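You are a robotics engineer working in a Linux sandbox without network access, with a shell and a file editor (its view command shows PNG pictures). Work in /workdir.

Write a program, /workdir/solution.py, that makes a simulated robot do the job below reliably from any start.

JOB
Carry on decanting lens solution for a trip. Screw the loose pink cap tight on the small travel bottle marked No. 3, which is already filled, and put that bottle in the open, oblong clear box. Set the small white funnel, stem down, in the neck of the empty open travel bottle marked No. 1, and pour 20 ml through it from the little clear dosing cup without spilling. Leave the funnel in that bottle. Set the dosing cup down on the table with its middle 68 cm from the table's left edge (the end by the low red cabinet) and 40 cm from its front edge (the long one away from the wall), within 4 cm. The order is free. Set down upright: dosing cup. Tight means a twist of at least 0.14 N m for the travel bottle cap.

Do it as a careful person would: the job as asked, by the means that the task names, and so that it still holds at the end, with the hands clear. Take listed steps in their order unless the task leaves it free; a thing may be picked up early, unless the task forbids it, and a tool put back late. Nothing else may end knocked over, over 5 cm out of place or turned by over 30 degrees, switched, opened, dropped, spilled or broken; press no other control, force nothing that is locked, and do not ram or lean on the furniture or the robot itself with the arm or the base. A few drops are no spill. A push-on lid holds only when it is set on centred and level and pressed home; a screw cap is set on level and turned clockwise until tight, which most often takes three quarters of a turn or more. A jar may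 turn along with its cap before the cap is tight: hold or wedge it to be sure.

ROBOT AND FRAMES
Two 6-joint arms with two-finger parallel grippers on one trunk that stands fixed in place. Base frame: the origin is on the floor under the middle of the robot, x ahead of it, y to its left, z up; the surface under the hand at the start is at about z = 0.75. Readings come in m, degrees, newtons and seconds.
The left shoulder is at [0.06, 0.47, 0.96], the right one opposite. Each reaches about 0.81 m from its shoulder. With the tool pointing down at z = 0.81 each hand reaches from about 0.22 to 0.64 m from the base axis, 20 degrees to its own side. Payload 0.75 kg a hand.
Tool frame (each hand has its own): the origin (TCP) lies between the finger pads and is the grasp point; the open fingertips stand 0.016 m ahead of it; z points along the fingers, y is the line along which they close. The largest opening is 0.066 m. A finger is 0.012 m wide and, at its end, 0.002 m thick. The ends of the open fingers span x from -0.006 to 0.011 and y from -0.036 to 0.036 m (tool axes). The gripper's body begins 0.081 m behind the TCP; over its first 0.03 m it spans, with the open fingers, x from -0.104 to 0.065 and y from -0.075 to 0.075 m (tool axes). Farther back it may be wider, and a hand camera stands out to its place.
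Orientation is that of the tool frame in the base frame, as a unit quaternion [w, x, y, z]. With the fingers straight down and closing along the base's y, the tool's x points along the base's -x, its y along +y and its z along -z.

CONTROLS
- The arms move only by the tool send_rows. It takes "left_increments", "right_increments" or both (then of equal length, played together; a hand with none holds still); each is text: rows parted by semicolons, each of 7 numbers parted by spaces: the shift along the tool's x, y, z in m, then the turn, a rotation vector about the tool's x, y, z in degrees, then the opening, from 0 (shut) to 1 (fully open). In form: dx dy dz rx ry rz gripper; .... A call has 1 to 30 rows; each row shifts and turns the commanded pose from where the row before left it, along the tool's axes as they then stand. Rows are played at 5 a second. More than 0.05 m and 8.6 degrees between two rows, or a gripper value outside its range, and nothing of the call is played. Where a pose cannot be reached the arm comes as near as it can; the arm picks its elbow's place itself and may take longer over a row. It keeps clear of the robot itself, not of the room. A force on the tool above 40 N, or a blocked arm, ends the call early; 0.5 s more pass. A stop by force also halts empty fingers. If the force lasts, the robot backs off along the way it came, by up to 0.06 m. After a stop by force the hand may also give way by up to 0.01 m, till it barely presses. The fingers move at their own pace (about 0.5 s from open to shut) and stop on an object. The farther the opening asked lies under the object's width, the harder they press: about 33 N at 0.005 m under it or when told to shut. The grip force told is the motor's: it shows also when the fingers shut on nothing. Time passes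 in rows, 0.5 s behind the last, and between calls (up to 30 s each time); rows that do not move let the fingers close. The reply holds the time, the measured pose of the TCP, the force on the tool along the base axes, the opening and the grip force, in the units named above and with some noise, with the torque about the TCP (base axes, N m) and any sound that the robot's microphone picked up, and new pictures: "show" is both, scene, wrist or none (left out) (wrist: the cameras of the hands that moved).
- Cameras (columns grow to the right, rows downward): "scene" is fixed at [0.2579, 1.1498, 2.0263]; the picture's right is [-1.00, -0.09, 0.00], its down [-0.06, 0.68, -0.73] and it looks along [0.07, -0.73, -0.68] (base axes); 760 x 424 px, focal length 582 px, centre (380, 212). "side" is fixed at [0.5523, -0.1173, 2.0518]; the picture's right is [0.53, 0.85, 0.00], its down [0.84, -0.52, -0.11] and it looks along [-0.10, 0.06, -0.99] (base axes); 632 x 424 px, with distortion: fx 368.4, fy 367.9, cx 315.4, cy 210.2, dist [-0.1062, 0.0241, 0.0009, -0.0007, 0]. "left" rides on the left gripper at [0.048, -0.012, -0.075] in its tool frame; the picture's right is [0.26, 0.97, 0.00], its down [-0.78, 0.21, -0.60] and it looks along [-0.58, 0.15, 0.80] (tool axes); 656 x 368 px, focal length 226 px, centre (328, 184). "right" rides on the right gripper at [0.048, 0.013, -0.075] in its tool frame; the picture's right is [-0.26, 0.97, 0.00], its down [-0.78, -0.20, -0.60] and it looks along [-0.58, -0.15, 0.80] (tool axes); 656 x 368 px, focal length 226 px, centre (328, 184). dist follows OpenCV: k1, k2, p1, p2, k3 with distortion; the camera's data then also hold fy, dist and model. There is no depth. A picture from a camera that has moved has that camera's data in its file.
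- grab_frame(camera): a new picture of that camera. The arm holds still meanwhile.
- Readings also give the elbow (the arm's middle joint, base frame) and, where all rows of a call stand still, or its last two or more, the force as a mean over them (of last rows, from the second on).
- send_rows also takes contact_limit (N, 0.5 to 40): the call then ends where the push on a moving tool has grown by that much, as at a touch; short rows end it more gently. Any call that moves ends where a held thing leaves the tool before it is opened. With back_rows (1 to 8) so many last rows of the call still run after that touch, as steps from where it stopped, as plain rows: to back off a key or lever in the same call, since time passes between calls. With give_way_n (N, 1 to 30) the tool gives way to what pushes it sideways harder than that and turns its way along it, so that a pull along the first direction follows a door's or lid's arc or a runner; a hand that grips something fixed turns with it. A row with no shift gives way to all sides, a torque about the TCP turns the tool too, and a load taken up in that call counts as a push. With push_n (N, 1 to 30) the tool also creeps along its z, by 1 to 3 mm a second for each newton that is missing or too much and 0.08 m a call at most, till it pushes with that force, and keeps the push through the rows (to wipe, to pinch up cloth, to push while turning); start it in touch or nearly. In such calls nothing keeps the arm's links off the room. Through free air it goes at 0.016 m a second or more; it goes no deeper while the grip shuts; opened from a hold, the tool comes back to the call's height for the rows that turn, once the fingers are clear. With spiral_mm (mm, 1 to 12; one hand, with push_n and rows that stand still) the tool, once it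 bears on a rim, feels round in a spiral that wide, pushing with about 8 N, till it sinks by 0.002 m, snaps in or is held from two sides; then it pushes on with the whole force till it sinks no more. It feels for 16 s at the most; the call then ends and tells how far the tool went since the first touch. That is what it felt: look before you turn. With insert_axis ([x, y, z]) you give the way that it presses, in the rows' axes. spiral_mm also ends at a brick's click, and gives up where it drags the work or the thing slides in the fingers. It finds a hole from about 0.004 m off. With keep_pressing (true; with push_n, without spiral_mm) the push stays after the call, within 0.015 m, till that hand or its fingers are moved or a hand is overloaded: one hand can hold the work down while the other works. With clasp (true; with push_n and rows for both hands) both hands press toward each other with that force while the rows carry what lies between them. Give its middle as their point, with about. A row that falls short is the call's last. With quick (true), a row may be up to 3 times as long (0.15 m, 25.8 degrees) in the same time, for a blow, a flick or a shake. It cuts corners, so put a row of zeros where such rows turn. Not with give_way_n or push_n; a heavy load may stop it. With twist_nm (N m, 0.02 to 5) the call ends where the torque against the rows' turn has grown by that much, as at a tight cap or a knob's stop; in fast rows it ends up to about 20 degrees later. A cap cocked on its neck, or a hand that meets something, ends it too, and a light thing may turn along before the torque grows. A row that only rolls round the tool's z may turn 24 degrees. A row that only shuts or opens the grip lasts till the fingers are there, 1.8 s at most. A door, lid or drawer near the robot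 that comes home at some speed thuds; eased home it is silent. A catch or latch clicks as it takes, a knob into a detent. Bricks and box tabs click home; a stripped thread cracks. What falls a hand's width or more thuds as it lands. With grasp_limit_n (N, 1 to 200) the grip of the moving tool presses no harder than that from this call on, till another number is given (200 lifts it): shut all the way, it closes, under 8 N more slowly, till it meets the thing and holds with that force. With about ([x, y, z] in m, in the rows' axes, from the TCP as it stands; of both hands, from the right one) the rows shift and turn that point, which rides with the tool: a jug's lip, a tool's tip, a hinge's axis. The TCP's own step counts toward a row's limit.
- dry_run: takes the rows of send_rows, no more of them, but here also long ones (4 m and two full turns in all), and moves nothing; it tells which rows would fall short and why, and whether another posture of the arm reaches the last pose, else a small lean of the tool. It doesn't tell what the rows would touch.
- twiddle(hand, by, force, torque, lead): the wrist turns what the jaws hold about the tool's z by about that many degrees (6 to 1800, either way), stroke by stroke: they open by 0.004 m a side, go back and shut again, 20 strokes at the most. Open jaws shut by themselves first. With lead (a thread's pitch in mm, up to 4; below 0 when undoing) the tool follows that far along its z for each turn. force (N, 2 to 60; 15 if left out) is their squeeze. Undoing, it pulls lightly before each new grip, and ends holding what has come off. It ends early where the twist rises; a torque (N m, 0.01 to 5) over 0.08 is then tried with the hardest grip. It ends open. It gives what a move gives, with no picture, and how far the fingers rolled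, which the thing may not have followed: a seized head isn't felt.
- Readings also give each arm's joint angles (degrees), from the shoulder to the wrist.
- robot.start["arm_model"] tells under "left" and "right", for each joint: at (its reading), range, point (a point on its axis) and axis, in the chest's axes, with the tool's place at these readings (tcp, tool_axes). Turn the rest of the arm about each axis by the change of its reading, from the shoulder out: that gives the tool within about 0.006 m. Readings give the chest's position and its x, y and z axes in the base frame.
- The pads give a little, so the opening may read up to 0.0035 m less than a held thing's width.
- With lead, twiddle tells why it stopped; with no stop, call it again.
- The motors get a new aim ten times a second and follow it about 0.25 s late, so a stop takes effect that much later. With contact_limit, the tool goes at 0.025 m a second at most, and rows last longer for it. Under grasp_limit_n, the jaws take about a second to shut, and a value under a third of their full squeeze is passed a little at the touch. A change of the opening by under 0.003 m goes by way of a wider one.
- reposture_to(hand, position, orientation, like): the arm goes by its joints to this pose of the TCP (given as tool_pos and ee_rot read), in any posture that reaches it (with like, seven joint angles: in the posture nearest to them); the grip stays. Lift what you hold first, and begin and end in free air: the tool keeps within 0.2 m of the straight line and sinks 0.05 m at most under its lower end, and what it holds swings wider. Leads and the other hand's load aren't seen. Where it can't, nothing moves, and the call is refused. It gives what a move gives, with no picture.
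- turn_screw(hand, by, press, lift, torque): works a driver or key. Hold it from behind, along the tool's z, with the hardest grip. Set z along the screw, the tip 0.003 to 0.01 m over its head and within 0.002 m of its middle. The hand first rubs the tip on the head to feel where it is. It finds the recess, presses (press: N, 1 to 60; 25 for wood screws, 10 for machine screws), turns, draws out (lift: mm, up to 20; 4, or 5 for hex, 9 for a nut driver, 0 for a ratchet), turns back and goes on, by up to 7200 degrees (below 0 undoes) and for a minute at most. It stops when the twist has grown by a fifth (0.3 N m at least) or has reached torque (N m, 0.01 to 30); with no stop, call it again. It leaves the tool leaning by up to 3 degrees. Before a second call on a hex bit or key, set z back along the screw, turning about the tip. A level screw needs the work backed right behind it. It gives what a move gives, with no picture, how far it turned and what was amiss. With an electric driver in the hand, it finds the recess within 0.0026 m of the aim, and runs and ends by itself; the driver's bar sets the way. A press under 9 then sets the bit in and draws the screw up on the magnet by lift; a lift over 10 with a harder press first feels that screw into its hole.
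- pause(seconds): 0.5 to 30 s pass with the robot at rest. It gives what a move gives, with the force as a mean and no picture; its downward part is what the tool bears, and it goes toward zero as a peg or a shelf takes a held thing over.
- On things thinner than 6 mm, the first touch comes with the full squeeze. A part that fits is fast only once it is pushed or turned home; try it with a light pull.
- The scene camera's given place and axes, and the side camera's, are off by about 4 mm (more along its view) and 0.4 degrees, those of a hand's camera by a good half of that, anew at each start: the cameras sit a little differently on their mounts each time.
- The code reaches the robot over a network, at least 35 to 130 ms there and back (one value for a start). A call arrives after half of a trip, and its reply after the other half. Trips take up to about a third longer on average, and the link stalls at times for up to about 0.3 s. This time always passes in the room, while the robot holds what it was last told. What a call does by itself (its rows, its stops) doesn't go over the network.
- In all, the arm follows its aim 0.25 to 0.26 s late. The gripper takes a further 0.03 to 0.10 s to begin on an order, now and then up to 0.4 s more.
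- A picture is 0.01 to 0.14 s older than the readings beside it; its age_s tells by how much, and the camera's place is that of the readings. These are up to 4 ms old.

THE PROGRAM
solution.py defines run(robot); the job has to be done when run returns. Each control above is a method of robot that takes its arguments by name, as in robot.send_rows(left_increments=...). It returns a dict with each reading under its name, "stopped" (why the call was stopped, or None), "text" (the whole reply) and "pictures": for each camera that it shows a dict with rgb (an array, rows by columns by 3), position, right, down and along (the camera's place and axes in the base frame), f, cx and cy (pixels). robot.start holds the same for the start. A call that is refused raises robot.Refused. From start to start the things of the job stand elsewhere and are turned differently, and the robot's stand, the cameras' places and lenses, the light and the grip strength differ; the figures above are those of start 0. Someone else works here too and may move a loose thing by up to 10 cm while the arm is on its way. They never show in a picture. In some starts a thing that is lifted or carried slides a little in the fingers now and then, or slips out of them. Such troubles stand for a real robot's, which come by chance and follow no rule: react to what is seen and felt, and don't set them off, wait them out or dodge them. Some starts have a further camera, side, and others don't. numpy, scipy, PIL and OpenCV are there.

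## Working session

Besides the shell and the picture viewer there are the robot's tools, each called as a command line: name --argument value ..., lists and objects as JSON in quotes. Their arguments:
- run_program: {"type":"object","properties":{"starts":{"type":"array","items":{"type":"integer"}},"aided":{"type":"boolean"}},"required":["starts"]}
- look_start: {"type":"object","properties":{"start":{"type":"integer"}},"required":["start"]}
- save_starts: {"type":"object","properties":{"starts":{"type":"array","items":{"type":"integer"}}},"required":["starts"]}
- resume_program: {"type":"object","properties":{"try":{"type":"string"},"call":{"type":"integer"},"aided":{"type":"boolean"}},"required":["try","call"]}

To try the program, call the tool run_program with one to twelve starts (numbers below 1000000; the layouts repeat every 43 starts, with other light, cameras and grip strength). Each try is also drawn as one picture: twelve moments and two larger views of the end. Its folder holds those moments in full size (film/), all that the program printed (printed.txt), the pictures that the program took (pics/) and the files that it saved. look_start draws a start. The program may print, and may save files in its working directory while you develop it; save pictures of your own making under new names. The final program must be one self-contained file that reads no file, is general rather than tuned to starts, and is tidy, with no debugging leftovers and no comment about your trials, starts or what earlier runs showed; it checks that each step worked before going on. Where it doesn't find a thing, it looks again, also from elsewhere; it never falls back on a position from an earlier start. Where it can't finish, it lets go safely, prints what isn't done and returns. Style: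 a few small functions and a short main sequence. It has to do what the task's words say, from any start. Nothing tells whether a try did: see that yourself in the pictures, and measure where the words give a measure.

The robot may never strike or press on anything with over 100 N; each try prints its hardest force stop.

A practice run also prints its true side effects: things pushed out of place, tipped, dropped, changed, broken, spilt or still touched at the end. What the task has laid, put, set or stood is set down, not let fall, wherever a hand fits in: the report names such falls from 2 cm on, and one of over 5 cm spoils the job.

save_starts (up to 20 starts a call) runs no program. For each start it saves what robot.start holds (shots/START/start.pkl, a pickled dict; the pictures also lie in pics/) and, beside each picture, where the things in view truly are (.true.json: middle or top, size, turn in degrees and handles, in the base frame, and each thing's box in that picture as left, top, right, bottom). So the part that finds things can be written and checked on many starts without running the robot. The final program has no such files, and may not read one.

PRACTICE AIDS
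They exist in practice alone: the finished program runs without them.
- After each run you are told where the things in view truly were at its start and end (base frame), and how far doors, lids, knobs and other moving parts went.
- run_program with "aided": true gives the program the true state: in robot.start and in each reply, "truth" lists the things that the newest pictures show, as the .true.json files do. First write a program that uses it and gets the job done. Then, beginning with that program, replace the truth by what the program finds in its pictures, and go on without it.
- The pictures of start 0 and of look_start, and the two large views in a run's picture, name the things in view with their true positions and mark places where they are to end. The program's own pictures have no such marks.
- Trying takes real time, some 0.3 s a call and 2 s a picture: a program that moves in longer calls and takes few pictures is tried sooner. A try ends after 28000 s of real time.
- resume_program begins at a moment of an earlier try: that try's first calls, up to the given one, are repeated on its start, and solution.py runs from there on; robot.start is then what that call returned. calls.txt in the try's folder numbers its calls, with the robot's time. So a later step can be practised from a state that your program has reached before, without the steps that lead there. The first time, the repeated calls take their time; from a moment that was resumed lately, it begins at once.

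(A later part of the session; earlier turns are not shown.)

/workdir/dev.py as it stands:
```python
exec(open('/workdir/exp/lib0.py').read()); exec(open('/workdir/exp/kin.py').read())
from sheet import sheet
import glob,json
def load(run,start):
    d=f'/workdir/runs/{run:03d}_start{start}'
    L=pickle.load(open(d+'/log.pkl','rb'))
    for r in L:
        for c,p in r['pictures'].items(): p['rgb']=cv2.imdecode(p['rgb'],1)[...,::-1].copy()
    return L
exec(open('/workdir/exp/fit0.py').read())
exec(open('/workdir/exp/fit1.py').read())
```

View /workdir/start0/pics/000_scene.png

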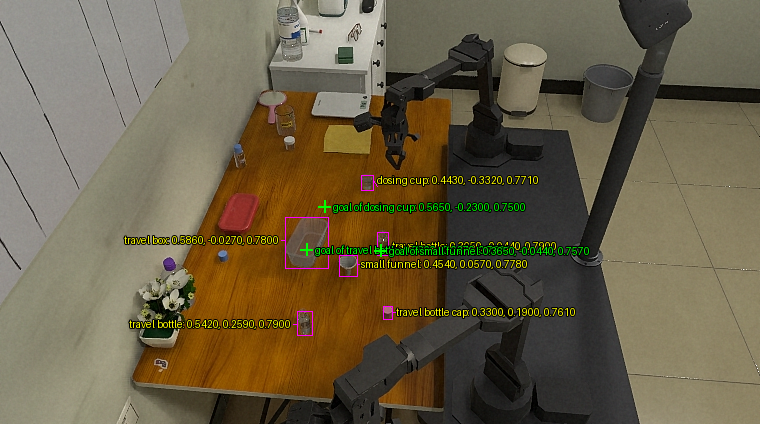

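View /workdir/start0/pics/000_side.png

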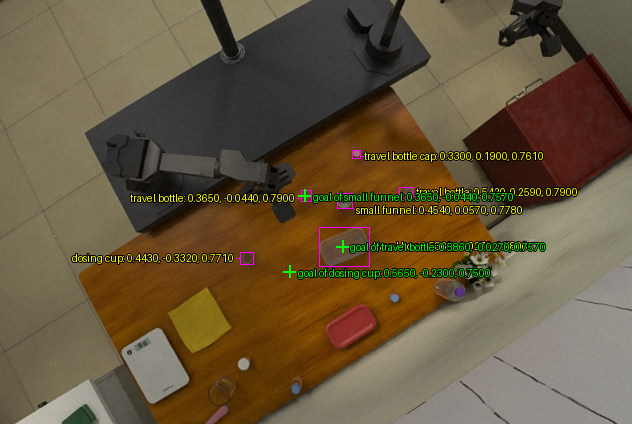

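```bash
cd /workdir && cat exp/lib0.py && cat cal2.py && cat shots/0/*scene*.true.json shots/0/pics/*scene*.true.json 2>/dev/null | head -c 2500; ls shots/0 shots/0/pics; cat summ.py; python3 summ.py
```

```text
import numpy as np, pickle, cv2, os, time
from scipy.spatial.transform import Rotation as Rot
np.set_printoptions(precision=4, suppress=True, linewidth=160)
LOG=[]
def quat_R(q): return Rot.from_quat([q[1],q[2],q[3],q[0]]).as_matrix()
def R_quat(R):
    q=Rot.from_matrix(R).as_quat(); return [float(q[3]),float(q[0]),float(q[1]),float(q[2])]
def down(yaw=0.,tilt=0.,roll=0.):
    "fingers down, leaning forward by tilt toward heading yaw"
    return Rot.from_euler('ZYZ',[yaw,180-tilt,roll],degrees=True).as_matrix()
class Bot:
    def __init__(s,robot):
        s.r=robot; s.last=robot.start; s.grip={'left':1.,'right':1.}
        s.cmd={h:s.pose(h) for h in ('left','right')}
        s.keep(robot.start,'start')
    def keep(s,rep,tag):
        s.last={**s.last,**rep}; rep=s.last
        d={k:v for k,v in rep.items() if k!='pictures'}
        d['tag']=tag; d['cmd']={h:(p.copy(),R.copy()) for h,(p,R) in s.cmd.items()}
        d['pictures']={c:{k:(v if k!='rgb' else cv2.imencode('.png',v[...,::-1])[1]) for k,v in p.items()} for c,p in (rep.get('pictures') or {}).items()}
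        LOG.append(d); return rep
    def save(s): pickle.dump(LOG,open('log.pkl','wb'))
    def pose(s,h): return np.array(s.last[h+'_tool_pos']),quat_R(s.last[h+'_ee_rot'])
    def rows(s,h,p,R,step=0.03,ang=6.,grip=None,tail=0):
        p0,R0=s.cmd[h]; rv=Rot.from_matrix(R0.T@R).as_rotvec(degrees=True)
        n=int(max(1,np.ceil(np.linalg.norm(p-p0)/step),np.ceil(np.linalg.norm(rv)/ang)))
        if grip is not None: s.grip[h]=grip
        out=[]
        for i in range(n):
            Ri=R0@Rot.from_rotvec(rv*i/n,degrees=True).as_matrix()
            out.append([*(Ri.T@(p-p0)/n),*(rv/n),s.grip[h]])
        out+=[[0]*6+[s.grip[h]]]*tail
        return out
    def go(s,h,p,R=None,step=0.03,ang=6.,grip=None,tail=0,tag='',**kw):
        p=np.array(p,float); R=s.cmd[h][1] if R is None else R
        rows=s.rows(h,p,R,step,ang,grip,tail); s.cmd[h]=(p,R)
        for i in range(0,len(rows),30):
            rep=s.keep(s.r.send_rows(**{h+'_increments':';'.join(' '.join(f'{v:.6f}' for v in r) for r in rows[i:i+30])},**kw),tag)
        s.show(h,tag); return rep
    def show(s,h,tag=''):
        p,R=s.pose(h); pc,Rc=s.cmd[h]; L=s.last
        print(f"{L['t']:.1f} {tag} {h} p",p,'err mm',np.round((p-pc)*1e3,1),'deg',np.round(Rot.from_matrix(R@Rc.T).as_rotvec(degrees=True),1),'F',L[h+'_wrist_force'],'M',L[h+'_moment'],'gap',L[h+'_finger_gap'],L[h+'_finger_force'],'q',L[h+'_joint angles'],L['stopped'] or '')
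    def pic(s,c,tag=''):
        return s.keep(s.r.grab_frame(camera=c),tag)['pictures'][c]
    def thing(s,name,i=0):
        return [t for t in s.last['truth'] if t['name']==name][i]
from dev import *
from scipy.spatial import cKDTree
obs=[o for o in pickle.load(open('obs2.pkl','rb')) if o['I']['rms']<0.5 and o['I']['score']>0.45]
PAR={'cap':(lambda x:[(x[0],0),(x[0],x[1]-1),(x[0]-.5,x[1])],[13,22,0]),
 'cup':(lambda x:[(x[0],0),(x[1],x[2])],[16,21,42,0]),
 'funnel':(lambda x:[(x[0],0),(x[1],x[2]),(x[3],x[4]),(x[5],x[6])],[5.2,6.3,24.7,24.5,51,25.4,56,0]),
 'bottle':(lambda x:[(x[0],0),(x[1],2),(x[1],x[2]),(x[3],x[4]),(x[5],x[6]),(x[5],x[7])],[16,17,52.6,16,55.7,9.4,62,79.5,0])}
X={k:np.array(v[1],float) for k,v in PAR.items()}
def levers(q):
    a,b,c=np.sin(np.radians([q[1]+BEND,q[1]+q[2],q[1]+q[2]+q[4]])); return np.array([0,0.5*a+0.4*b+0.1*c,0.4*b+0.1*c,0,c*0.5,0])
arms=sorted({(o['st'],o['hand']) for o in obs}); K={a:np.zeros(18) for a in arms}
def predicted(o,x):
    h=o['hand']; q=o['qq']; p,R=fk(h,q+x[:6]+x[6:12]*levers(q))
    E=R@Rot.from_rotvec(x[15:18],degrees=True).as_matrix()@o['tR'].T
    return o['tp']+E.T@(o['p0']-p-R@x[12:15]/1e3),E.T[:,2]
for o in obs: o['qq']=ik(o['hand'],o['tp'],o['tR'],o['q'])
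for it in range(4):
    for o in obs:
        mk=PAR[o['kind']][0]; x=X[o['kind']]; v=o['v']; I=o['I']; m=I['uv']+I['e'][:,None]*I['n']
        def resid(x,p=o['p'],R=o['R']):
            P,N=outline(np.array(mk(x))/1e3,R.T@(v.C-p)); uv=v.project(p+P@R.T); n=((N@R.T)@v.R)[:,:2]; n/=np.linalg.norm(n,axis=1,keepdims=True)
            j=cKDTree(uv).query(m)[1]; return ((m-uv[j])*n[j]).sum(1)-x[-1]
        r=resid(x); Jx=np.array([(resid(x+d)-resid(x-d))/0.4 for d in np.eye(len(x))*0.2]).T
        W=I['W']; f=lambda D:-((v.project(W+D)-v.project(W))*I['n']).sum(1)
        J=np.array([f(d*1e-5)*100 for d in np.eye(3)]+[f(np.cross(d,W-o['p'])*1e-5)*1e5*np.pi/180 for d in ([0,1,0],[-1,0,0])]).T
        w=np.sqrt(I['wt']/(1+(I['e']/.7)**2))/0.3/2
        N=J*w[:,None]*[.7,.7,.7,.3,.3]; S=np.linalg.inv(np.linalg.cholesky(np.eye(len(w))+N@N.T))*w
        A=np.c_[S@r,S@Jx,S@J]; o['lin']=np.linalg.qr(A)[1]
    kinds=list(X); idx=np.cumsum([0]+[len(X[k]) for k in kinds])
    def dpose(o,k):
        p,ax=predicted(o,k); return np.r_[(p-o['p'])*1e3,np.degrees(ax[:2]-o['R'][:2,2])]
    def res(z):
        out=[]
        for o in obs:
            i=kinds.index(o['kind']); a=arms.index((o['st'],o['hand']))
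            out.append(o['lin']@np.r_[1,z[idx[i]:idx[i+1]],dpose(o,z[idx[-1]+18*a:][:18])])
        out.append(z[:idx[-1]]*0.5); out.append(z[idx[-1]:]/np.tile([4]*6+[2]*6+[1.2]*3+[.2]*3,len(arms)))
        return np.concatenate(out)
    s=least_squares(res,np.r_[np.zeros(idx[-1]),np.concatenate([K[a] for a in arms])],max_nfev=6)
    for i,k in enumerate(kinds): X[k]+=s.x[idx[i]:idx[i+1]]
    for i,a in enumerate(arms): K[a]=s.x[idx[-1]+18*i:][:18]
    for o in obs:
        o['p'],o['R'],o['I']=refine(o['v'],o['F'],np.array(PAR[o['kind']][0](X[o['kind']]))/1e3,o['p'],o['R'],tilt_sd=20,pos_sd=.1,reach=(2,2,1.5))
for k in X: print(k,np.round(PAR[k][0](X[k]),1).tolist(),X[k][-1].round(2))
for a in arms: x=K[a]; print(a,x[:6].round(1),x[[7,8,10]].round(1),x[12:].round(1))
for o in obs:
    if o['st']==0 or o['hand']=='left': print(o['st'],o['tag'].ljust(18),dpose(o,K[o['st'],o['hand']]).round(1),round(o['I']['rms'],2))
{"time_s": 0.0, "things": [{"name": "travel bottle", "centre": [0.542, 0.259, 0.79], "size": [0.034, 0.034, 0.08], "yaw": 51.0, "tilt": 0, "foot_top_z": [0.75, 0.829], "box": [297, 311, 312, 335]}, {"name": "travel box", "centre": [0.586, -0.027, 0.78], "size": [0.162, 0.09, 0.061], "yaw": 80.0, "tilt": 0, "foot_top_z": [0.75, 0.811], "box": [285, 217, 328, 268]}, {"name": "small funnel", "centre": [0.454, 0.057, 0.778], "size": [0.051, 0.051, 0.056], "yaw": 42.0, "tilt": 0, "foot_top_z": [0.75, 0.806], "box": [339, 255, 357, 276]}, {"name": "travel bottle", "centre": [0.365, -0.044, 0.79], "size": [0.034, 0.034, 0.08], "yaw": 59.0, "tilt": 0, "foot_top_z": [0.75, 0.829], "box": [377, 232, 388, 255]}, {"name": "dosing cup", "centre": [0.443, -0.332, 0.771], "size": [0.041, 0.041, 0.042], "yaw": -110.0, "tilt": 0, "foot_top_z": [0.75, 0.792], "box": [361, 175,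 373, 190]}, {"name": "table", "top": [0.615, -0.02, 0.75], "size": [0.86, 0.38], "yaw": -90.0}, {"name": "travel bottle cap", "centre": [0.33, 0.19, 0.761], "size": [0.026, 0.026, 0.022], "yaw": -90.0, "tilt": 0, "foot_top_z": [0.75, 0.772], "box": [383, 306, 392, 319]}]}shots/0:
pics
start.pkl

shots/0/pics:
000_left.json
000_left.png
000_left.true.json
000_right.json
000_right.png
000_right.true.json
000_scene.json
000_scene.png
000_scene.true.json
000_side.json
000_side.png
000_side.true.json
import json,glob,pickle,os,sys
import numpy as np
for s in sorted(int(d) for d in os.listdir('shots')):
    t=json.load(open(f'shots/{s}/pics/000_scene.true.json'))['things']
    st=pickle.load(open(f'shots/{s}/start.pkl','rb'))
    print(s, list(st['pictures']), 'L',st['left_tool_pos'],'R',st['right_tool_pos'], 'scene', st['pictures']['scene']['position'], st['pictures']['scene']['f'], st['chest position'])
    for th in t:
        print('    ',th['name'],th.get('centre',th.get('top')),th['size'],th['yaw'],th.get('tilt'), 'box' in th)
0 ['scene', 'right', 'left', 'side'] L [0.3222, 0.7233, 1.0623] R [0.3295, -0.1288, 1.0354] scene [0.2579 1.1498 2.0263] 582.5 [-0.0, -0.0, 0.96]
     travel bottle [0.542, 0.259, 0.79] [0.034, 0.034, 0.08] 51.0 0 True
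     travel box [0.586, -0.027, 0.78] [0.162, 0.09, 0.061] 80.0 0 True
     small funnel [0.454, 0.057, 0.778] [0.051, 0.051, 0.056] 42.0 0 True
     travel bottle [0.365, -0.044, 0.79] [0.034, 0.034, 0.08] 59.0 0 True
     dosing cup [0.443, -0.332, 0.771] [0.041, 0.041, 0.042] -110.0 0 True
     table [0.615, -0.02, 0.75] [0.86, 0.38] -90.0 None False
     travel bottle cap [0.33, 0.19, 0.761] [0.026, 0.026, 0.022] -90.0 0 True
1 ['scene', 'right', 'left', 'side'] L [0.3514, 0.0459, 1.0329] R [0.3199, -0.2696, 1.0788] scene [ 0.6911 -0.9343  1.4154] 444.1 [0.0003, 0.0, 0.9601]
     travel bottle [0.445, 0.052, 0.79] [0.034, 0.034, 0.08] -134.0 0 True
     travel box [0.615, -0.142, 0.78] [0.162, 0.09, 0.061] 159.0 0 True
     small funnel [0.344, -0.072, 0.778] [0.051, 0.051, 0.056] -177.0 0 True
     travel bottle [0.337, -0.148, 0.79] [0.034, 0.034, 0.08] -179.0 0 True
     dosing cup [0.409, -0.328, 0.771] [0.041, 0.041, 0.042] 160.0 0 True
     table [0.565, -0.07, 0.75] [0.86, 0.38] -90.0 None False
     travel bottle cap [0.28, 0.14, 0.761] [0.026, 0.026, 0.022] -90.0 0 True
2 ['scene', 'right', 'left', 'side'] L [0.3185, 0.1548, 1.0364] R [0.2626, -0.1232, 1.1022] scene [0.7183 0.6094 1.7042] 462.9 [0.0, -0.0001, 0.9601]
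     travel bottle [0.449, 0.245, 0.79] [0.034, 0.034, 0.08] -10.0 0 True
     travel box [0.594, 0.001, 0.78] [0.162, 0.09, 0.061] -56.0 0 True
     small funnel [0.381, 0.113, 0.778] [0.051, 0.051, 0.056] -109.0 0 True
     travel bottle [0.404, -0.084, 0.79] [0.034, 0.034, 0.08] -156.0 0 True
     dosing cup [0.467, -0.336, 0.771] [0.041, 0.041, 0.042] 48.0 0 True
     table [0.615, -0.02, 0.75] [0.86, 0.38] -90.0 None False
     travel bottle cap [0.33, 0.19, 0.761] [0.026, 0.026, 0.022] -90.0 0 True
3 ['scene', 'right', 'left', 'side'] L [0.348, 0.0682, 1.0347] R [0.2603, -0.1274, 1.0878] scene [0.6699 0.5151 1.7442] 464.8 [-0.0001, -0.0001, 0.96]
     travel bottle [0.452, 0.051, 0.79] [0.034, 0.034, 0.08] -172.0 0 True
     travel box [0.649, -0.05, 0.78] [0.162, 0.09, 0.061] 101.0 0 True
     small funnel [0.248, 0.026, 0.778] [0.051, 0.051, 0.056] -94.0 0 True
     travel bottle [0.36, 0.011, 0.79] [0.034, 0.034, 0.08] -171.0 0 True
     dosing cup [0.388, -0.406, 0.771] [0.041, 0.041, 0.042] -37.0 0 True
     table [0.565, -0.07, 0.75] [0.86, 0.38] -90.0 None False
     travel bottle cap [0.28, 0.14, 0.761] [0.026, 0.026, 0.022] -90.0 0 True
4 ['scene', 'right', 'left', 'side'] L [0.3384, 0.1051, 1.0348] R [0.2731, -0.0978, 1.0623] scene [0.7601 0.6705 1.6086] 483.1 [-0.0001, -0.0, 0.96]
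     travel bottle [0.421, 0.036, 0.79] [0.034, 0.034, 0.08] -6.0 0 True
     travel box [0.611, 0.094, 0.78] [0.162, 0.09, 0.061] -60.0 0 True
     small funnel [0.342, 0.0, 0.778] [0.051, 0.051, 0.056] -30.0 0 True
     travel bottle [0.289, 0.073, 0.79] [0.034, 0.034, 0.08] 78.0 0 True
     dosing cup [0.381, -0.372, 0.771] [0.041, 0.041, 0.042] -173.0 0 True
     table [0.565, -0.02, 0.75] [0.86, 0.38] -90.0 None False
     travel bottle cap [0.28, 0.19, 0.761] [0.026, 0.026, 0.022] -90.0 0 True
5 ['scene', 'right', 'left', 'side'] L [0.3502, 0.0543, 1.0339] R [0.3618, -0.2708, 1.093] scene [ 0.772  -0.5424  1.7685] 348.7 [-0.0, 0.0001, 0.96]
     travel bottle [0.365, 0.043, 0.79] [0.034, 0.034, 0.08] -173.0 0 True
     travel box [0.594, 0.005, 0.78] [0.162, 0.09, 0.061] 81.0 0 True
     small funnel [0.285, 0.02, 0.778] [0.051, 0.051, 0.056] -159.0 0 True
     travel bottle [0.302, -0.207, 0.79] [0.034, 0.034, 0.08] 29.0 0 True
     dosing cup [0.395, -0.254, 0.771] [0.041, 0.041, 0.042] -73.0 0 True
     table [0.565, -0.07, 0.75] [0.86, 0.38] -90.0 None False
     travel bottle cap [0.28, 0.14, 0.761] [0.026, 0.026, 0.022] -90.0 0 True
6 ['scene', 'right', 'left', 'side'] L [0.3364, 0.1118, 1.0351] R [0.2965, -0.1937, 1.1078] scene [ 0.4588 -0.6318  1.7824] 456.5 [0.0, -0.0001, 0.96]
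     travel bottle [0.428, 0.036, 0.79] [0.034, 0.034, 0.08] -136.0 0 True
     travel box [0.537, 0.054, 0.78] [0.162, 0.09, 0.061] -78.0 0 True
     small funnel [0.288, 0.025, 0.778] [0.051, 0.051, 0.056] 84.0 0 True
     travel bottle [0.477, -0.16, 0.79] [0.034, 0.034, 0.08] 128.0 0 True
     dosing cup [0.455, -0.365, 0.771] [0.041, 0.041, 0.042] -180.0 0 True
     table [0.615, -0.02, 0.75] [0.86, 0.38] -90.0 None False
     travel bottle cap [0.33, 0.19, 0.761] [0.026, 0.026, 0.022] -90.0 0 False
7 ['scene', 'right', 'left', 'side'] L [0.3138, 0.1657, 1.1065] R [0.2717, -0.1029, 1.0925] scene [0.6815 0.8429 1.5454] 538.5 [0.0, -0.0, 0.96]
     travel bottle [0.456, 0.103, 0.79] [0.034, 0.034, 0.08] 53.0 0 True
     travel box [0.602, 0.031, 0.78] [0.162, 0.09, 0.061] 131.0 0 True
     small funnel [0.283, 0.014, 0.778] [0.051, 0.051, 0.056] -122.0 0 True
     travel bottle [0.315, -0.07, 0.79] [0.034, 0.034, 0.08] -64.0 0 True
     dosing cup [0.503, -0.103, 0.771] [0.041, 0.041, 0.042] 74.0 0 True
     table [0.615, 0.03, 0.75] [0.86, 0.38] -90.0 None False
     travel bottle cap [0.33, 0.24, 0.761] [0.026, 0.026, 0.022] -90.0 0 True
8 ['scene', 'right', 'left', 'side'] L [0.3188, 0.1546, 1.0358] R [0.3299, -0.1285, 1.0345] scene [ 0.7988 -0.5553  1.7885] 338.0 [0.0, 0.0001, 0.96]
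     travel bottle [0.492, 0.197, 0.79] [0.034, 0.034, 0.08] 48.0 0 True
     travel box [0.535, -0.078, 0.78] [0.162, 0.09, 0.061] -4.0 0 True
     small funnel [0.247, 0.188, 0.778] [0.051, 0.051, 0.056] -153.0 0 True
     travel bottle [0.347, -0.026, 0.79] [0.034, 0.034, 0.08] 146.0 0 True
     dosing cup [0.478, -0.246, 0.771] [0.041, 0.041, 0.042] 8.0 0 True
     table [0.665, -0.02, 0.75] [0.86, 0.38] -90.0 None False
     travel bottle cap [0.38, 0.19, 0.761] [0.026, 0.026, 0.022] -90.0 0 True
9 ['scene', 'right', 'left', 'side'] L [0.3636, 0.2071, 1.0352] R [0.281, -0.0711, 1.0766] scene [ 0.3616 -0.6919  1.6722] 515.8 [0.0001, 0.0, 0.96]
     travel bottle [0.448, 0.211, 0.79] [0.034, 0.034, 0.08] -136.0 0 True
     travel box [0.584, 0.164, 0.78] [0.162, 0.09, 0.061] 88.0 0 True
     small funnel [0.32, -0.029, 0.778] [0.051, 0.051, 0.056] 170.0 0 True
     travel bottle [0.422, 0.059, 0.79] [0.034, 0.034, 0.08] 79.0 0 True
     dosing cup [0.436, -0.27, 0.771] [0.041, 0.041, 0.042] 71.0 0 True
     table [0.615, 0.03, 0.75] [0.86, 0.38] -90.0 None False
     travel bottle cap [0.33, 0.24, 0.761] [0.026, 0.026, 0.022] -90.0 0 True
10 ['scene', 'right', 'left', 'side'] L [0.3185, 0.1561, 1.0358] R [0.2757, -0.0908, 1.0898] scene [0.4281 0.7028 1.74  ] 434.1 [-0.0001, -0.0001, 0.9599]
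     travel bottle [0.552, 0.151, 0.79] [0.034, 0.034, 0.08] 82.0 0 True
     travel box [0.609, -0.003, 0.78] [0.162, 0.09, 0.061] -78.0 0 True
     small funnel [0.273, 0.156, 0.778] [0.051, 0.051, 0.056] 104.0 0 True
     travel bottle [0.375, -0.131, 0.79] [0.034, 0.034, 0.08] 30.0 0 False
     dosing cup [0.548, -0.295, 0.771] [0.041, 0.041, 0.042] -110.0 0 True
     table [0.615, 0.03, 0.75] [0.86, 0.38] -90.0 None False
     travel bottle cap [0.33, 0.24, 0.761] [0.026, 0.026, 0.022] -90.0 0 True
11 ['scene', 'right', 'left', 'side'] L [0.3419, 0.0926, 1.0348] R [0.4209, -0.2639, 1.0355] scene [0.8087 0.75   1.4657] 555.6 [0.0001, -0.0, 0.9601]
     travel bottle [0.491, 0.122, 0.79] [0.034, 0.034, 0.08] -68.0 0 True
     travel box [0.499, -0.018, 0.78] [0.162, 0.09, 0.061] 6.0 0 True
     small funnel [0.258, 0.12, 0.778] [0.051, 0.051, 0.056] 55.0 0 True
     travel bottle [0.444, -0.189, 0.79] [0.034, 0.034, 0.08] -116.0 0 True
     dosing cup [0.467, -0.252, 0.771] [0.041, 0.041, 0.042] -98.0 0 True
     table [0.615, -0.07, 0.75] [0.86, 0.38] -90.0 None False
     travel bottle cap [0.33, 0.14, 0.761] [0.026, 0.026, 0.022] -90.0 0 True
12 ['scene', 'right', 'left', 'side'] L [0.3209, 0.1507, 1.0647] R [0.3165, -0.1591, 1.0364] scene [0.7646 0.7233 1.557 ] 521.3 [0.0, 0.0, 0.96]
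     travel bottle [0.451, 0.183, 0.79] [0.034, 0.034, 0.08] -176.0 0 True
     travel box [0.555, -0.003, 0.78] [0.162, 0.09, 0.061] 45.0 0 True
     small funnel [0.239, 0.111, 0.778] [0.051, 0.051, 0.056] 13.0 0 True
     travel bottle [0.285, -0.069, 0.79] [0.034, 0.034, 0.08] -46.0 0 True
     dosing cup [0.497, -0.313, 0.771] [0.041, 0.041, 0.042] 36.0 0 True
     table [0.565, -0.02, 0.75] [0.86, 0.38] -90.0 None False
     travel bottle cap [0.28, 0.19, 0.761] [0.026, 0.026, 0.022] -90.0 0 True
13 ['scene', 'right', 'left', 'side'] L [0.281, 0.075, 1.0965] R [0.3614, -0.2108, 1.0365] scene [ 0.8068 -0.8157  1.6195] 381.1 [0.0, 0.0, 0.96]
     travel bottle [0.474, -0.025, 0.79] [0.034, 0.034, 0.08] -88.0 0 True
     travel box [0.692, -0.145, 0.78] [0.162, 0.09, 0.061] 114.0 0 True
     small funnel [0.255, 0.007, 0.778] [0.051, 0.051, 0.056] 81.0 0 True
     travel bottle [0.293, -0.104, 0.79] [0.034, 0.034, 0.08] 83.0 0 True
     dosing cup [0.471, -0.226, 0.771] [0.041, 0.041, 0.042] 77.0 0 True
     table [0.615, -0.12, 0.75] [0.86, 0.38] -90.0 None False
     travel bottle cap [0.33, 0.09, 0.761] [0.026, 0.026, 0.022] -90.0 0 True
14 ['scene', 'right', 'left', 'side'] L [0.3651, 0.2039, 1.0354] R [0.3309, -0.1267, 1.0345] scene [ 0.8626 -0.5266  1.7439] 352.6 [0.0001, 0.0002, 0.96]
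     travel bottle [0.48, 0.196, 0.79] [0.034, 0.034, 0.08] -27.0 0 True
     travel box [0.564, -0.031, 0.78] [0.162, 0.09, 0.061] 173.0 0 True
     small funnel [0.246, 0.143, 0.778] [0.051, 0.051, 0.056] -168.0 0 True
     travel bottle [0.332, 0.091, 0.79] [0.034, 0.034, 0.08] -86.0 0 True
     dosing cup [0.526, -0.225, 0.771] [0.041, 0.041, 0.042] -12.0 0 True
     table [0.665, 0.03, 0.75] [0.86, 0.38] -90.0 None False
     travel bottle cap [0.38, 0.24, 0.761] [0.026, 0.026, 0.022] -90.0 0 True
15 ['scene', 'right', 'left', 'side'] L [0.3594, 0.278, 1.0837] R [0.351, -0.048, 1.0335] scene [0.3775 0.6767 1.7603] 416.7 [-0.0002, -0.0001, 0.96]
     travel bottle [0.467, 0.322, 0.79] [0.034, 0.034, 0.08] 68.0 0 True
     travel box [0.63, 0.125, 0.78] [0.162, 0.09, 0.061] -77.0 0 True
     small funnel [0.269, 0.092, 0.778] [0.051, 0.051, 0.056] -95.0 0 True
     travel bottle [0.419, 0.129, 0.79] [0.034, 0.034, 0.08] 94.0 0 True
     dosing cup [0.419, -0.327, 0.771] [0.041, 0.041, 0.042] 127.0 0 True
     table [0.615, 0.03, 0.75] [0.86, 0.38] -90.0 None False
     travel bottle cap [0.33, 0.24, 0.761] [0.026, 0.026, 0.022] -90.0 0 True
16 ['scene', 'right', 'left', 'side'] L [0.277, 0.0868, 1.0726] R [0.2878, -0.2067, 1.1427] scene [0.5582 0.5834 1.7449] 538.2 [0.0002, 0.0001, 0.96]
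     travel bottle [0.48, 0.147, 0.79] [0.034, 0.034, 0.08] 92.0 0 True
     travel box [0.661, -0.143, 0.78] [0.162, 0.09, 0.061] 99.0 0 True
     small funnel [0.226, -0.092, 0.778] [0.051, 0.051, 0.056] 44.0 0 True
     travel bottle [0.453, -0.138, 0.79] [0.034, 0.034, 0.08] -43.0 0 True
     dosing cup [0.51, -0.268, 0.771] [0.041, 0.041, 0.042] 53.0 0 True
     table [0.615, -0.12, 0.75] [0.86, 0.38] -90.0 None False
     travel bottle cap [0.33, 0.09, 0.761] [0.026, 0.026, 0.022] -90.0 0 True
17 ['scene', 'right', 'left', 'side'] L [0.352, 0.2263, 1.0681] R [0.3446, -0.081, 1.0341] scene [0.2528 1.182  1.7168] 582.5 [-0.0001, -0.0001, 0.9599]
     travel bottle [0.492, 0.195, 0.79] [0.034, 0.034, 0.08] 52.0 0 True
     travel box [0.596, 0.114, 0.78] [0.162, 0.09, 0.061] -85.0 0 True
     small funnel [0.271, 0.168, 0.778] [0.051, 0.051, 0.056] 138.0 0 True
     travel bottle [0.438, 0.004, 0.79] [0.034, 0.034, 0.08] 44.0 0 True
     dosing cup [0.485, -0.305, 0.771] [0.041, 0.041, 0.042] 146.0 0 True
     table [0.615, 0.03, 0.75] [0.86, 0.38] -90.0 None False
     travel bottle cap [0.33, 0.24, 0.761] [0.026, 0.026, 0.022] -90.0 0 True
18 ['scene', 'right', 'left', 'side'] L [0.2718, 0.1019, 1.0691] R [0.3341, -0.1164, 1.0352] scene [0.7603 0.765  1.6423] 467.3 [-0.0001, 0.0001, 0.9601]
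     travel bottle [0.513, 0.157, 0.79] [0.034, 0.034, 0.08] 174.0 0 True
     travel box [0.592, 0.048, 0.78] [0.162, 0.09, 0.061] 165.0 0 True
     small funnel [0.258, 0.005, 0.778] [0.051, 0.051, 0.056] -138.0 0 True
     travel bottle [0.429, -0.1, 0.79] [0.034, 0.034, 0.08] -16.0 0 True
     dosing cup [0.512, -0.345, 0.771] [0.041, 0.041, 0.042] 72.0 0 True
     table [0.665, 0.03, 0.75] [0.86, 0.38] -90.0 None False
     travel bottle cap [0.38, 0.24, 0.761] [0.026, 0.026, 0.022] -90.0 0 True
19 ['scene', 'right', 'left', 'side'] L [0.2754, 0.0912, 1.0857] R [0.3068, -0.1769, 1.1144] scene [0.7663 0.6677 1.6283] 473.2 [0.0, -0.0001, 0.9598]
     travel bottle [0.469, 0.224, 0.79] [0.034, 0.034, 0.08] 157.0 0 True
     travel box [0.613, -0.114, 0.78] [0.162, 0.09, 0.061] -48.0 0 True
     small funnel [0.313, 0.105, 0.778] [0.051, 0.051, 0.056] 55.0 0 True
     travel bottle [0.47, -0.208, 0.79] [0.034, 0.034, 0.08] -41.0 0 True
     dosing cup [0.467, -0.418, 0.771] [0.041, 0.041, 0.042] 82.0 0 True
     table [0.665, -0.07, 0.75] [0.86, 0.38] -90.0 None False
     travel bottle cap [0.38, 0.14, 0.761] [0.026, 0.026, 0.022] -90.0 0 True
20 ['scene', 'right', 'left', 'side'] L [0.3269, 0.1373, 1.036] R [0.2711, -0.1024, 1.0599] scene [0.2436 0.8454 1.5366] 447.0 [-0.0002, -0.0001, 0.9601]
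     travel bottle [0.521, 0.151, 0.79] [0.034, 0.034, 0.08] 142.0 0 True
     travel box [0.65, 0.134, 0.78] [0.162, 0.09, 0.061] 21.0 0 True
     small funnel [0.332, 0.019, 0.778] [0.051, 0.051, 0.056] 146.0 0 True
     travel bottle [0.408, 0.06, 0.79] [0.034, 0.034, 0.08] 85.0 0 True
     dosing cup [0.555, -0.292, 0.771] [0.041, 0.041, 0.042] -105.0 0 True
     table [0.615, 0.03, 0.75] [0.86, 0.38] -90.0 None False
     travel bottle cap [0.33, 0.24, 0.761] [0.026, 0.026, 0.022] -90.0 0 True
21 ['scene', 'right', 'left', 'side'] L [0.2798, 0.0767, 1.0987] R [0.3169, -0.1579, 1.0912] scene [0.822  0.498  1.7491] 521.1 [-0.0, -0.0, 0.9599]
     travel bottle [0.513, 0.25, 0.79] [0.034, 0.034, 0.08] -105.0 0 True
     travel box [0.619, -0.052, 0.78] [0.162, 0.09, 0.061] 107.0 0 True
     small funnel [0.276, -0.041, 0.778] [0.051, 0.051, 0.056] 5.0 0 True
     travel bottle [0.356, -0.113, 0.79] [0.034, 0.034, 0.08] -94.0 0 True
     dosing cup [0.475, -0.338, 0.771] [0.041, 0.041, 0.042] 56.0 0 True
     table [0.615, -0.02, 0.75] [0.86, 0.38] -90.0 None False
     travel bottle cap [0.33, 0.19, 0.761] [0.026, 0.026, 0.022] -90.0 0 True
22 ['scene', 'right', 'left', 'side'] L [0.3306, 0.1266, 1.0347] R [0.2734, -0.097, 1.0668] scene [ 0.3532 -0.7691  1.6762] 554.6 [-0.0, -0.0002, 0.9601]
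     travel bottle [0.471, 0.133, 0.79] [0.034, 0.034, 0.08] 180.0 0 True
     travel box [0.489, -0.087, 0.78] [0.162, 0.09, 0.061] -36.0 0 True
     small funnel [0.297, 0.131, 0.778] [0.051, 0.051, 0.056] 130.0 0 True
     travel bottle [0.274, -0.021, 0.79] [0.034, 0.034, 0.08] -21.0 0 True
     dosing cup [0.561, -0.309, 0.771] [0.041, 0.041, 0.042] -93.0 0 True
     table [0.665, -0.02, 0.75] [0.86, 0.38] -90.0 None False
     travel bottle cap [0.38, 0.19, 0.761] [0.026, 0.026, 0.022] -90.0 0 True
23 ['scene', 'right', 'left', 'side'] L [0.2965, 0.1943, 1.0965] R [0.2679, -0.1115, 1.1015] scene [ 0.7575 -0.777   2.0267] 531.2 [0.0001, 0.0, 0.9602]
     travel bottle [0.42, 0.219, 0.79] [0.034, 0.034, 0.08] -83.0 0 True
     travel box [0.531, 0.145, 0.78] [0.162, 0.09, 0.061] -116.0 0 True
     small funnel [0.268, 0.025, 0.778] [0.051, 0.051, 0.056] -67.0 0 True
     travel bottle [0.448, -0.11, 0.79] [0.034, 0.034, 0.08] 89.0 0 True
     dosing cup [0.505, -0.125, 0.771] [0.041, 0.041, 0.042] 162.0 0 True
     table [0.615, 0.03, 0.75] [0.86, 0.38] -90.0 None False
     travel bottle cap [0.33, 0.24, 0.761] [0.026, 0.026, 0.022] -90.0 0 True
24 ['scene', 'right', 'left', 'side'] L [0.2941, 0.7488, 1.0454] R [0.2747, -0.0934, 1.0601] scene [ 0.1531 -1.0958  1.7453] 582.5 [0.0, 0.0001, 0.96]
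     travel bottle [0.559, 0.188, 0.79] [0.034, 0.034, 0.08] -79.0 0 True
     travel box [0.685, 0.115, 0.78] [0.162, 0.09, 0.061] -114.0 0 True
     small funnel [0.248, 0.092, 0.778] [0.051, 0.051, 0.056] 11.0 0 True
     travel bottle [0.33, -0.001, 0.79] [0.034, 0.034, 0.08] -121.0 0 True
     dosing cup [0.568, -0.11, 0.771] [0.041, 0.041, 0.042] -21.0 0 True
     table [0.665, 0.03, 0.75] [0.86, 0.38] -90.0 None False
25 ['scene', 'right', 'left', 'side'] L [0.3145, 0.1632, 1.0352] R [0.3349, -0.1148, 1.0355] scene [0.5495 0.6998 1.7359] 466.4 [0.0001, 0.0001, 0.9599]
     travel bottle [0.51, 0.189, 0.79] [0.034, 0.034, 0.08] -128.0 0 True
     travel box [0.511, -0.002, 0.78] [0.162, 0.09, 0.061] -120.0 0 True
     small funnel [0.259, 0.154, 0.778] [0.051, 0.051, 0.056] 100.0 0 True
     travel bottle [0.387, 0.003, 0.79] [0.034, 0.034, 0.08] 87.0 0 True
     dosing cup [0.462, -0.217, 0.771] [0.041, 0.041, 0.042] 5.0 0 True
     table [0.615, 0.03, 0.75] [0.86, 0.38] -90.0 None False
     travel bottle cap [0.33, 0.24, 0.761] [0.026, 0.026, 0.022] -90.0 0 True
26 ['scene', 'right', 'left', 'side'] L [0.2961, 0.1952, 1.1004] R [0.3425, -0.0907, 1.0345] scene [ 0.6604 -0.9065  1.4482] 426.4 [0.0001, -0.0, 0.9599]
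     travel bottle [0.436, 0.273, 0.79] [0.034, 0.034, 0.08] 1.0 0 True
     travel box [0.532, 0.138, 0.78] [0.162, 0.09, 0.061] 90.0 0 True
     small funnel [0.262, 0.102, 0.778] [0.051, 0.051, 0.056] -53.0 0 True
     travel bottle [0.47, -0.019, 0.79] [0.034, 0.034, 0.08] 66.0 0 True
     dosing cup [0.459, -0.119, 0.771] [0.041, 0.041, 0.042] 5.0 0 True
     table [0.615, -0.02, 0.75] [0.86, 0.38] -90.0 None False
     travel bottle cap [0.33, 0.19, 0.761] [0.026, 0.026, 0.022] -90.0 0 True
27 ['scene', 'right', 'left', 'side'] L [0.3498, 0.057, 1.0337] R [0.2783, -0.22, 1.1488] scene [ 0.7583 -0.7866  1.6524] 380.2 [-0.0, -0.0, 0.96]
     travel bottle [0.434, 0.141, 0.79] [0.034, 0.034, 0.08] -64.0 0 True
     travel box [0.562, -0.055, 0.78] [0.162, 0.09, 0.061] -120.0 0 True
     small funnel [0.284, -0.027, 0.778] [0.051, 0.051, 0.056] -176.0 0 True
     travel bottle [0.392, -0.205, 0.79] [0.034, 0.034, 0.08] 175.0 0 True
     dosing cup [0.468, -0.427, 0.771] [0.041, 0.041, 0.042] 164.0 0 True
     table [0.615, -0.07, 0.75] [0.86, 0.38] -90.0 None False
     travel bottle cap [0.33, 0.14, 0.761] [0.026, 0.026, 0.022] -90.0 0 True
28 ['scene', 'right', 'left', 'side'] L [0.2961, 0.7464, 1.0221] R [0.3477, -0.0671, 1.0342] scene [0.7187 0.8206 1.8441] 543.9 [-0.0, -0.0003, 0.9601]
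     travel bottle [0.637, 0.292, 0.79] [0.034, 0.034, 0.08] 159.0 0 True
     travel box [0.656, 0.081, 0.78] [0.162, 0.09, 0.061] 172.0 0 True
     small funnel [0.47, 0.132, 0.778] [0.051, 0.051, 0.056] -43.0 0 True
     travel bottle [0.394, -0.021, 0.79] [0.034, 0.034, 0.08] -43.0 0 True
     dosing cup [0.571, -0.263, 0.771] [0.041, 0.041, 0.042] -9.0 0 True
     table [0.665, 0.03, 0.75] [0.86, 0.38] -90.0 None False
     travel bottle cap [0.38, 0.24, 0.761] [0.026, 0.026, 0.022] -90.0 0 True
29 ['scene', 'right', 'left', 'side'] L [0.3059, 0.1796, 1.1239] R [0.2682, -0.1104, 1.0738] scene [ 0.8268 -0.7799  2.0452] 502.8 [0.0001, -0.0, 0.9599]
     travel bottle [0.434, 0.247, 0.79] [0.034, 0.034, 0.08] -23.0 0 True
     travel box [0.603, -0.081, 0.78] [0.162, 0.09, 0.061] 146.0 0 True
     small funnel [0.291, 0.123, 0.778] [0.051, 0.051, 0.056] 0.0 0 True
     travel bottle [0.39, 0.094, 0.79] [0.034, 0.034, 0.08] -140.0 0 True
     dosing cup [0.504, -0.314, 0.771] [0.041, 0.041, 0.042] -160.0 0 True
     table [0.615, -0.02, 0.75] [0.86, 0.38] -90.0 None False
     travel bottle cap [0.33, 0.19, 0.761] [0.026, 0.026, 0.022] -90.0 0 True
30 ['scene', 'right', 'left', 'side'] L [0.2849, 0.0548, 1.0559] R [0.287, -0.208, 1.1406] scene [0.7165 0.5062 1.7609] 512.2 [0.0001, 0.0002, 0.9601]
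     travel bottle [0.425, 0.014, 0.79] [0.034, 0.034, 0.08] -173.0 0 True
     travel box [0.614, -0.054, 0.78] [0.162, 0.09, 0.061] 142.0 0 True
     small funnel [0.242, 0.073, 0.778] [0.051, 0.051, 0.056] 38.0 0 True
     travel bottle [0.38, -0.146, 0.79] [0.034, 0.034, 0.08] 72.0 0 True
     dosing cup [0.401, -0.334, 0.771] [0.041, 0.041, 0.042] 17.0 0 True
     table [0.565, -0.07, 0.75] [0.86, 0.38] -90.0 None False
     travel bottle cap [0.28, 0.14, 0.761] [0.026, 0.026, 0.022] -90.0 0 True
31 ['scene', 'right', 'left', 'side'] L [0.3472, 0.0702, 1.0342] R [0.395, -0.332, 1.095] scene [ 0.5494 -0.9782  1.4962] 479.8 [-0.0, -0.0001, 0.9602]
     travel bottle [0.44, -0.07, 0.79] [0.034, 0.034, 0.08] 115.0 0 True
     travel box [0.674, -0.09, 0.78] [0.162, 0.09, 0.061] 43.0 0 True
     small funnel [0.352, -0.045, 0.778] [0.051, 0.051, 0.056] -143.0 0 True
     travel bottle [0.251, -0.104, 0.79] [0.034, 0.034, 0.08] 71.0 0 True
     dosing cup [0.482, -0.357, 0.771] [0.041, 0.041, 0.042] 78.0 0 True
     table [0.615, -0.12, 0.75] [0.86, 0.38] -90.0 None False
     travel bottle cap [0.33, 0.09, 0.761] [0.026, 0.026, 0.022] -90.0 0 True
32 ['scene', 'right', 'left', 'side'] L [0.3338, 0.1199, 1.0352] R [0.3219, -0.1475, 1.0358] scene [ 0.3044 -1.2035  1.712 ] 582.5 [0.0001, -0.0, 0.9601]
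     travel bottle [0.423, 0.186, 0.79] [0.034, 0.034, 0.08] 4.0 0 True
     travel box [0.552, 0.097, 0.78] [0.162, 0.09, 0.061] 32.0 0 True
     small funnel [0.221, 0.167, 0.778] [0.051, 0.051, 0.056] 176.0 0 True
     travel bottle [0.32, -0.075, 0.79] [0.034, 0.034, 0.08] 167.0 0 True
     dosing cup [0.465, -0.308, 0.771] [0.041, 0.041, 0.042] -94.0 0 True
     table [0.615, -0.02, 0.75] [0.86, 0.38] -90.0 None False
     travel bottle cap [0.33, 0.19, 0.761] [0.026, 0.026, 0.022] -90.0 0 True
```

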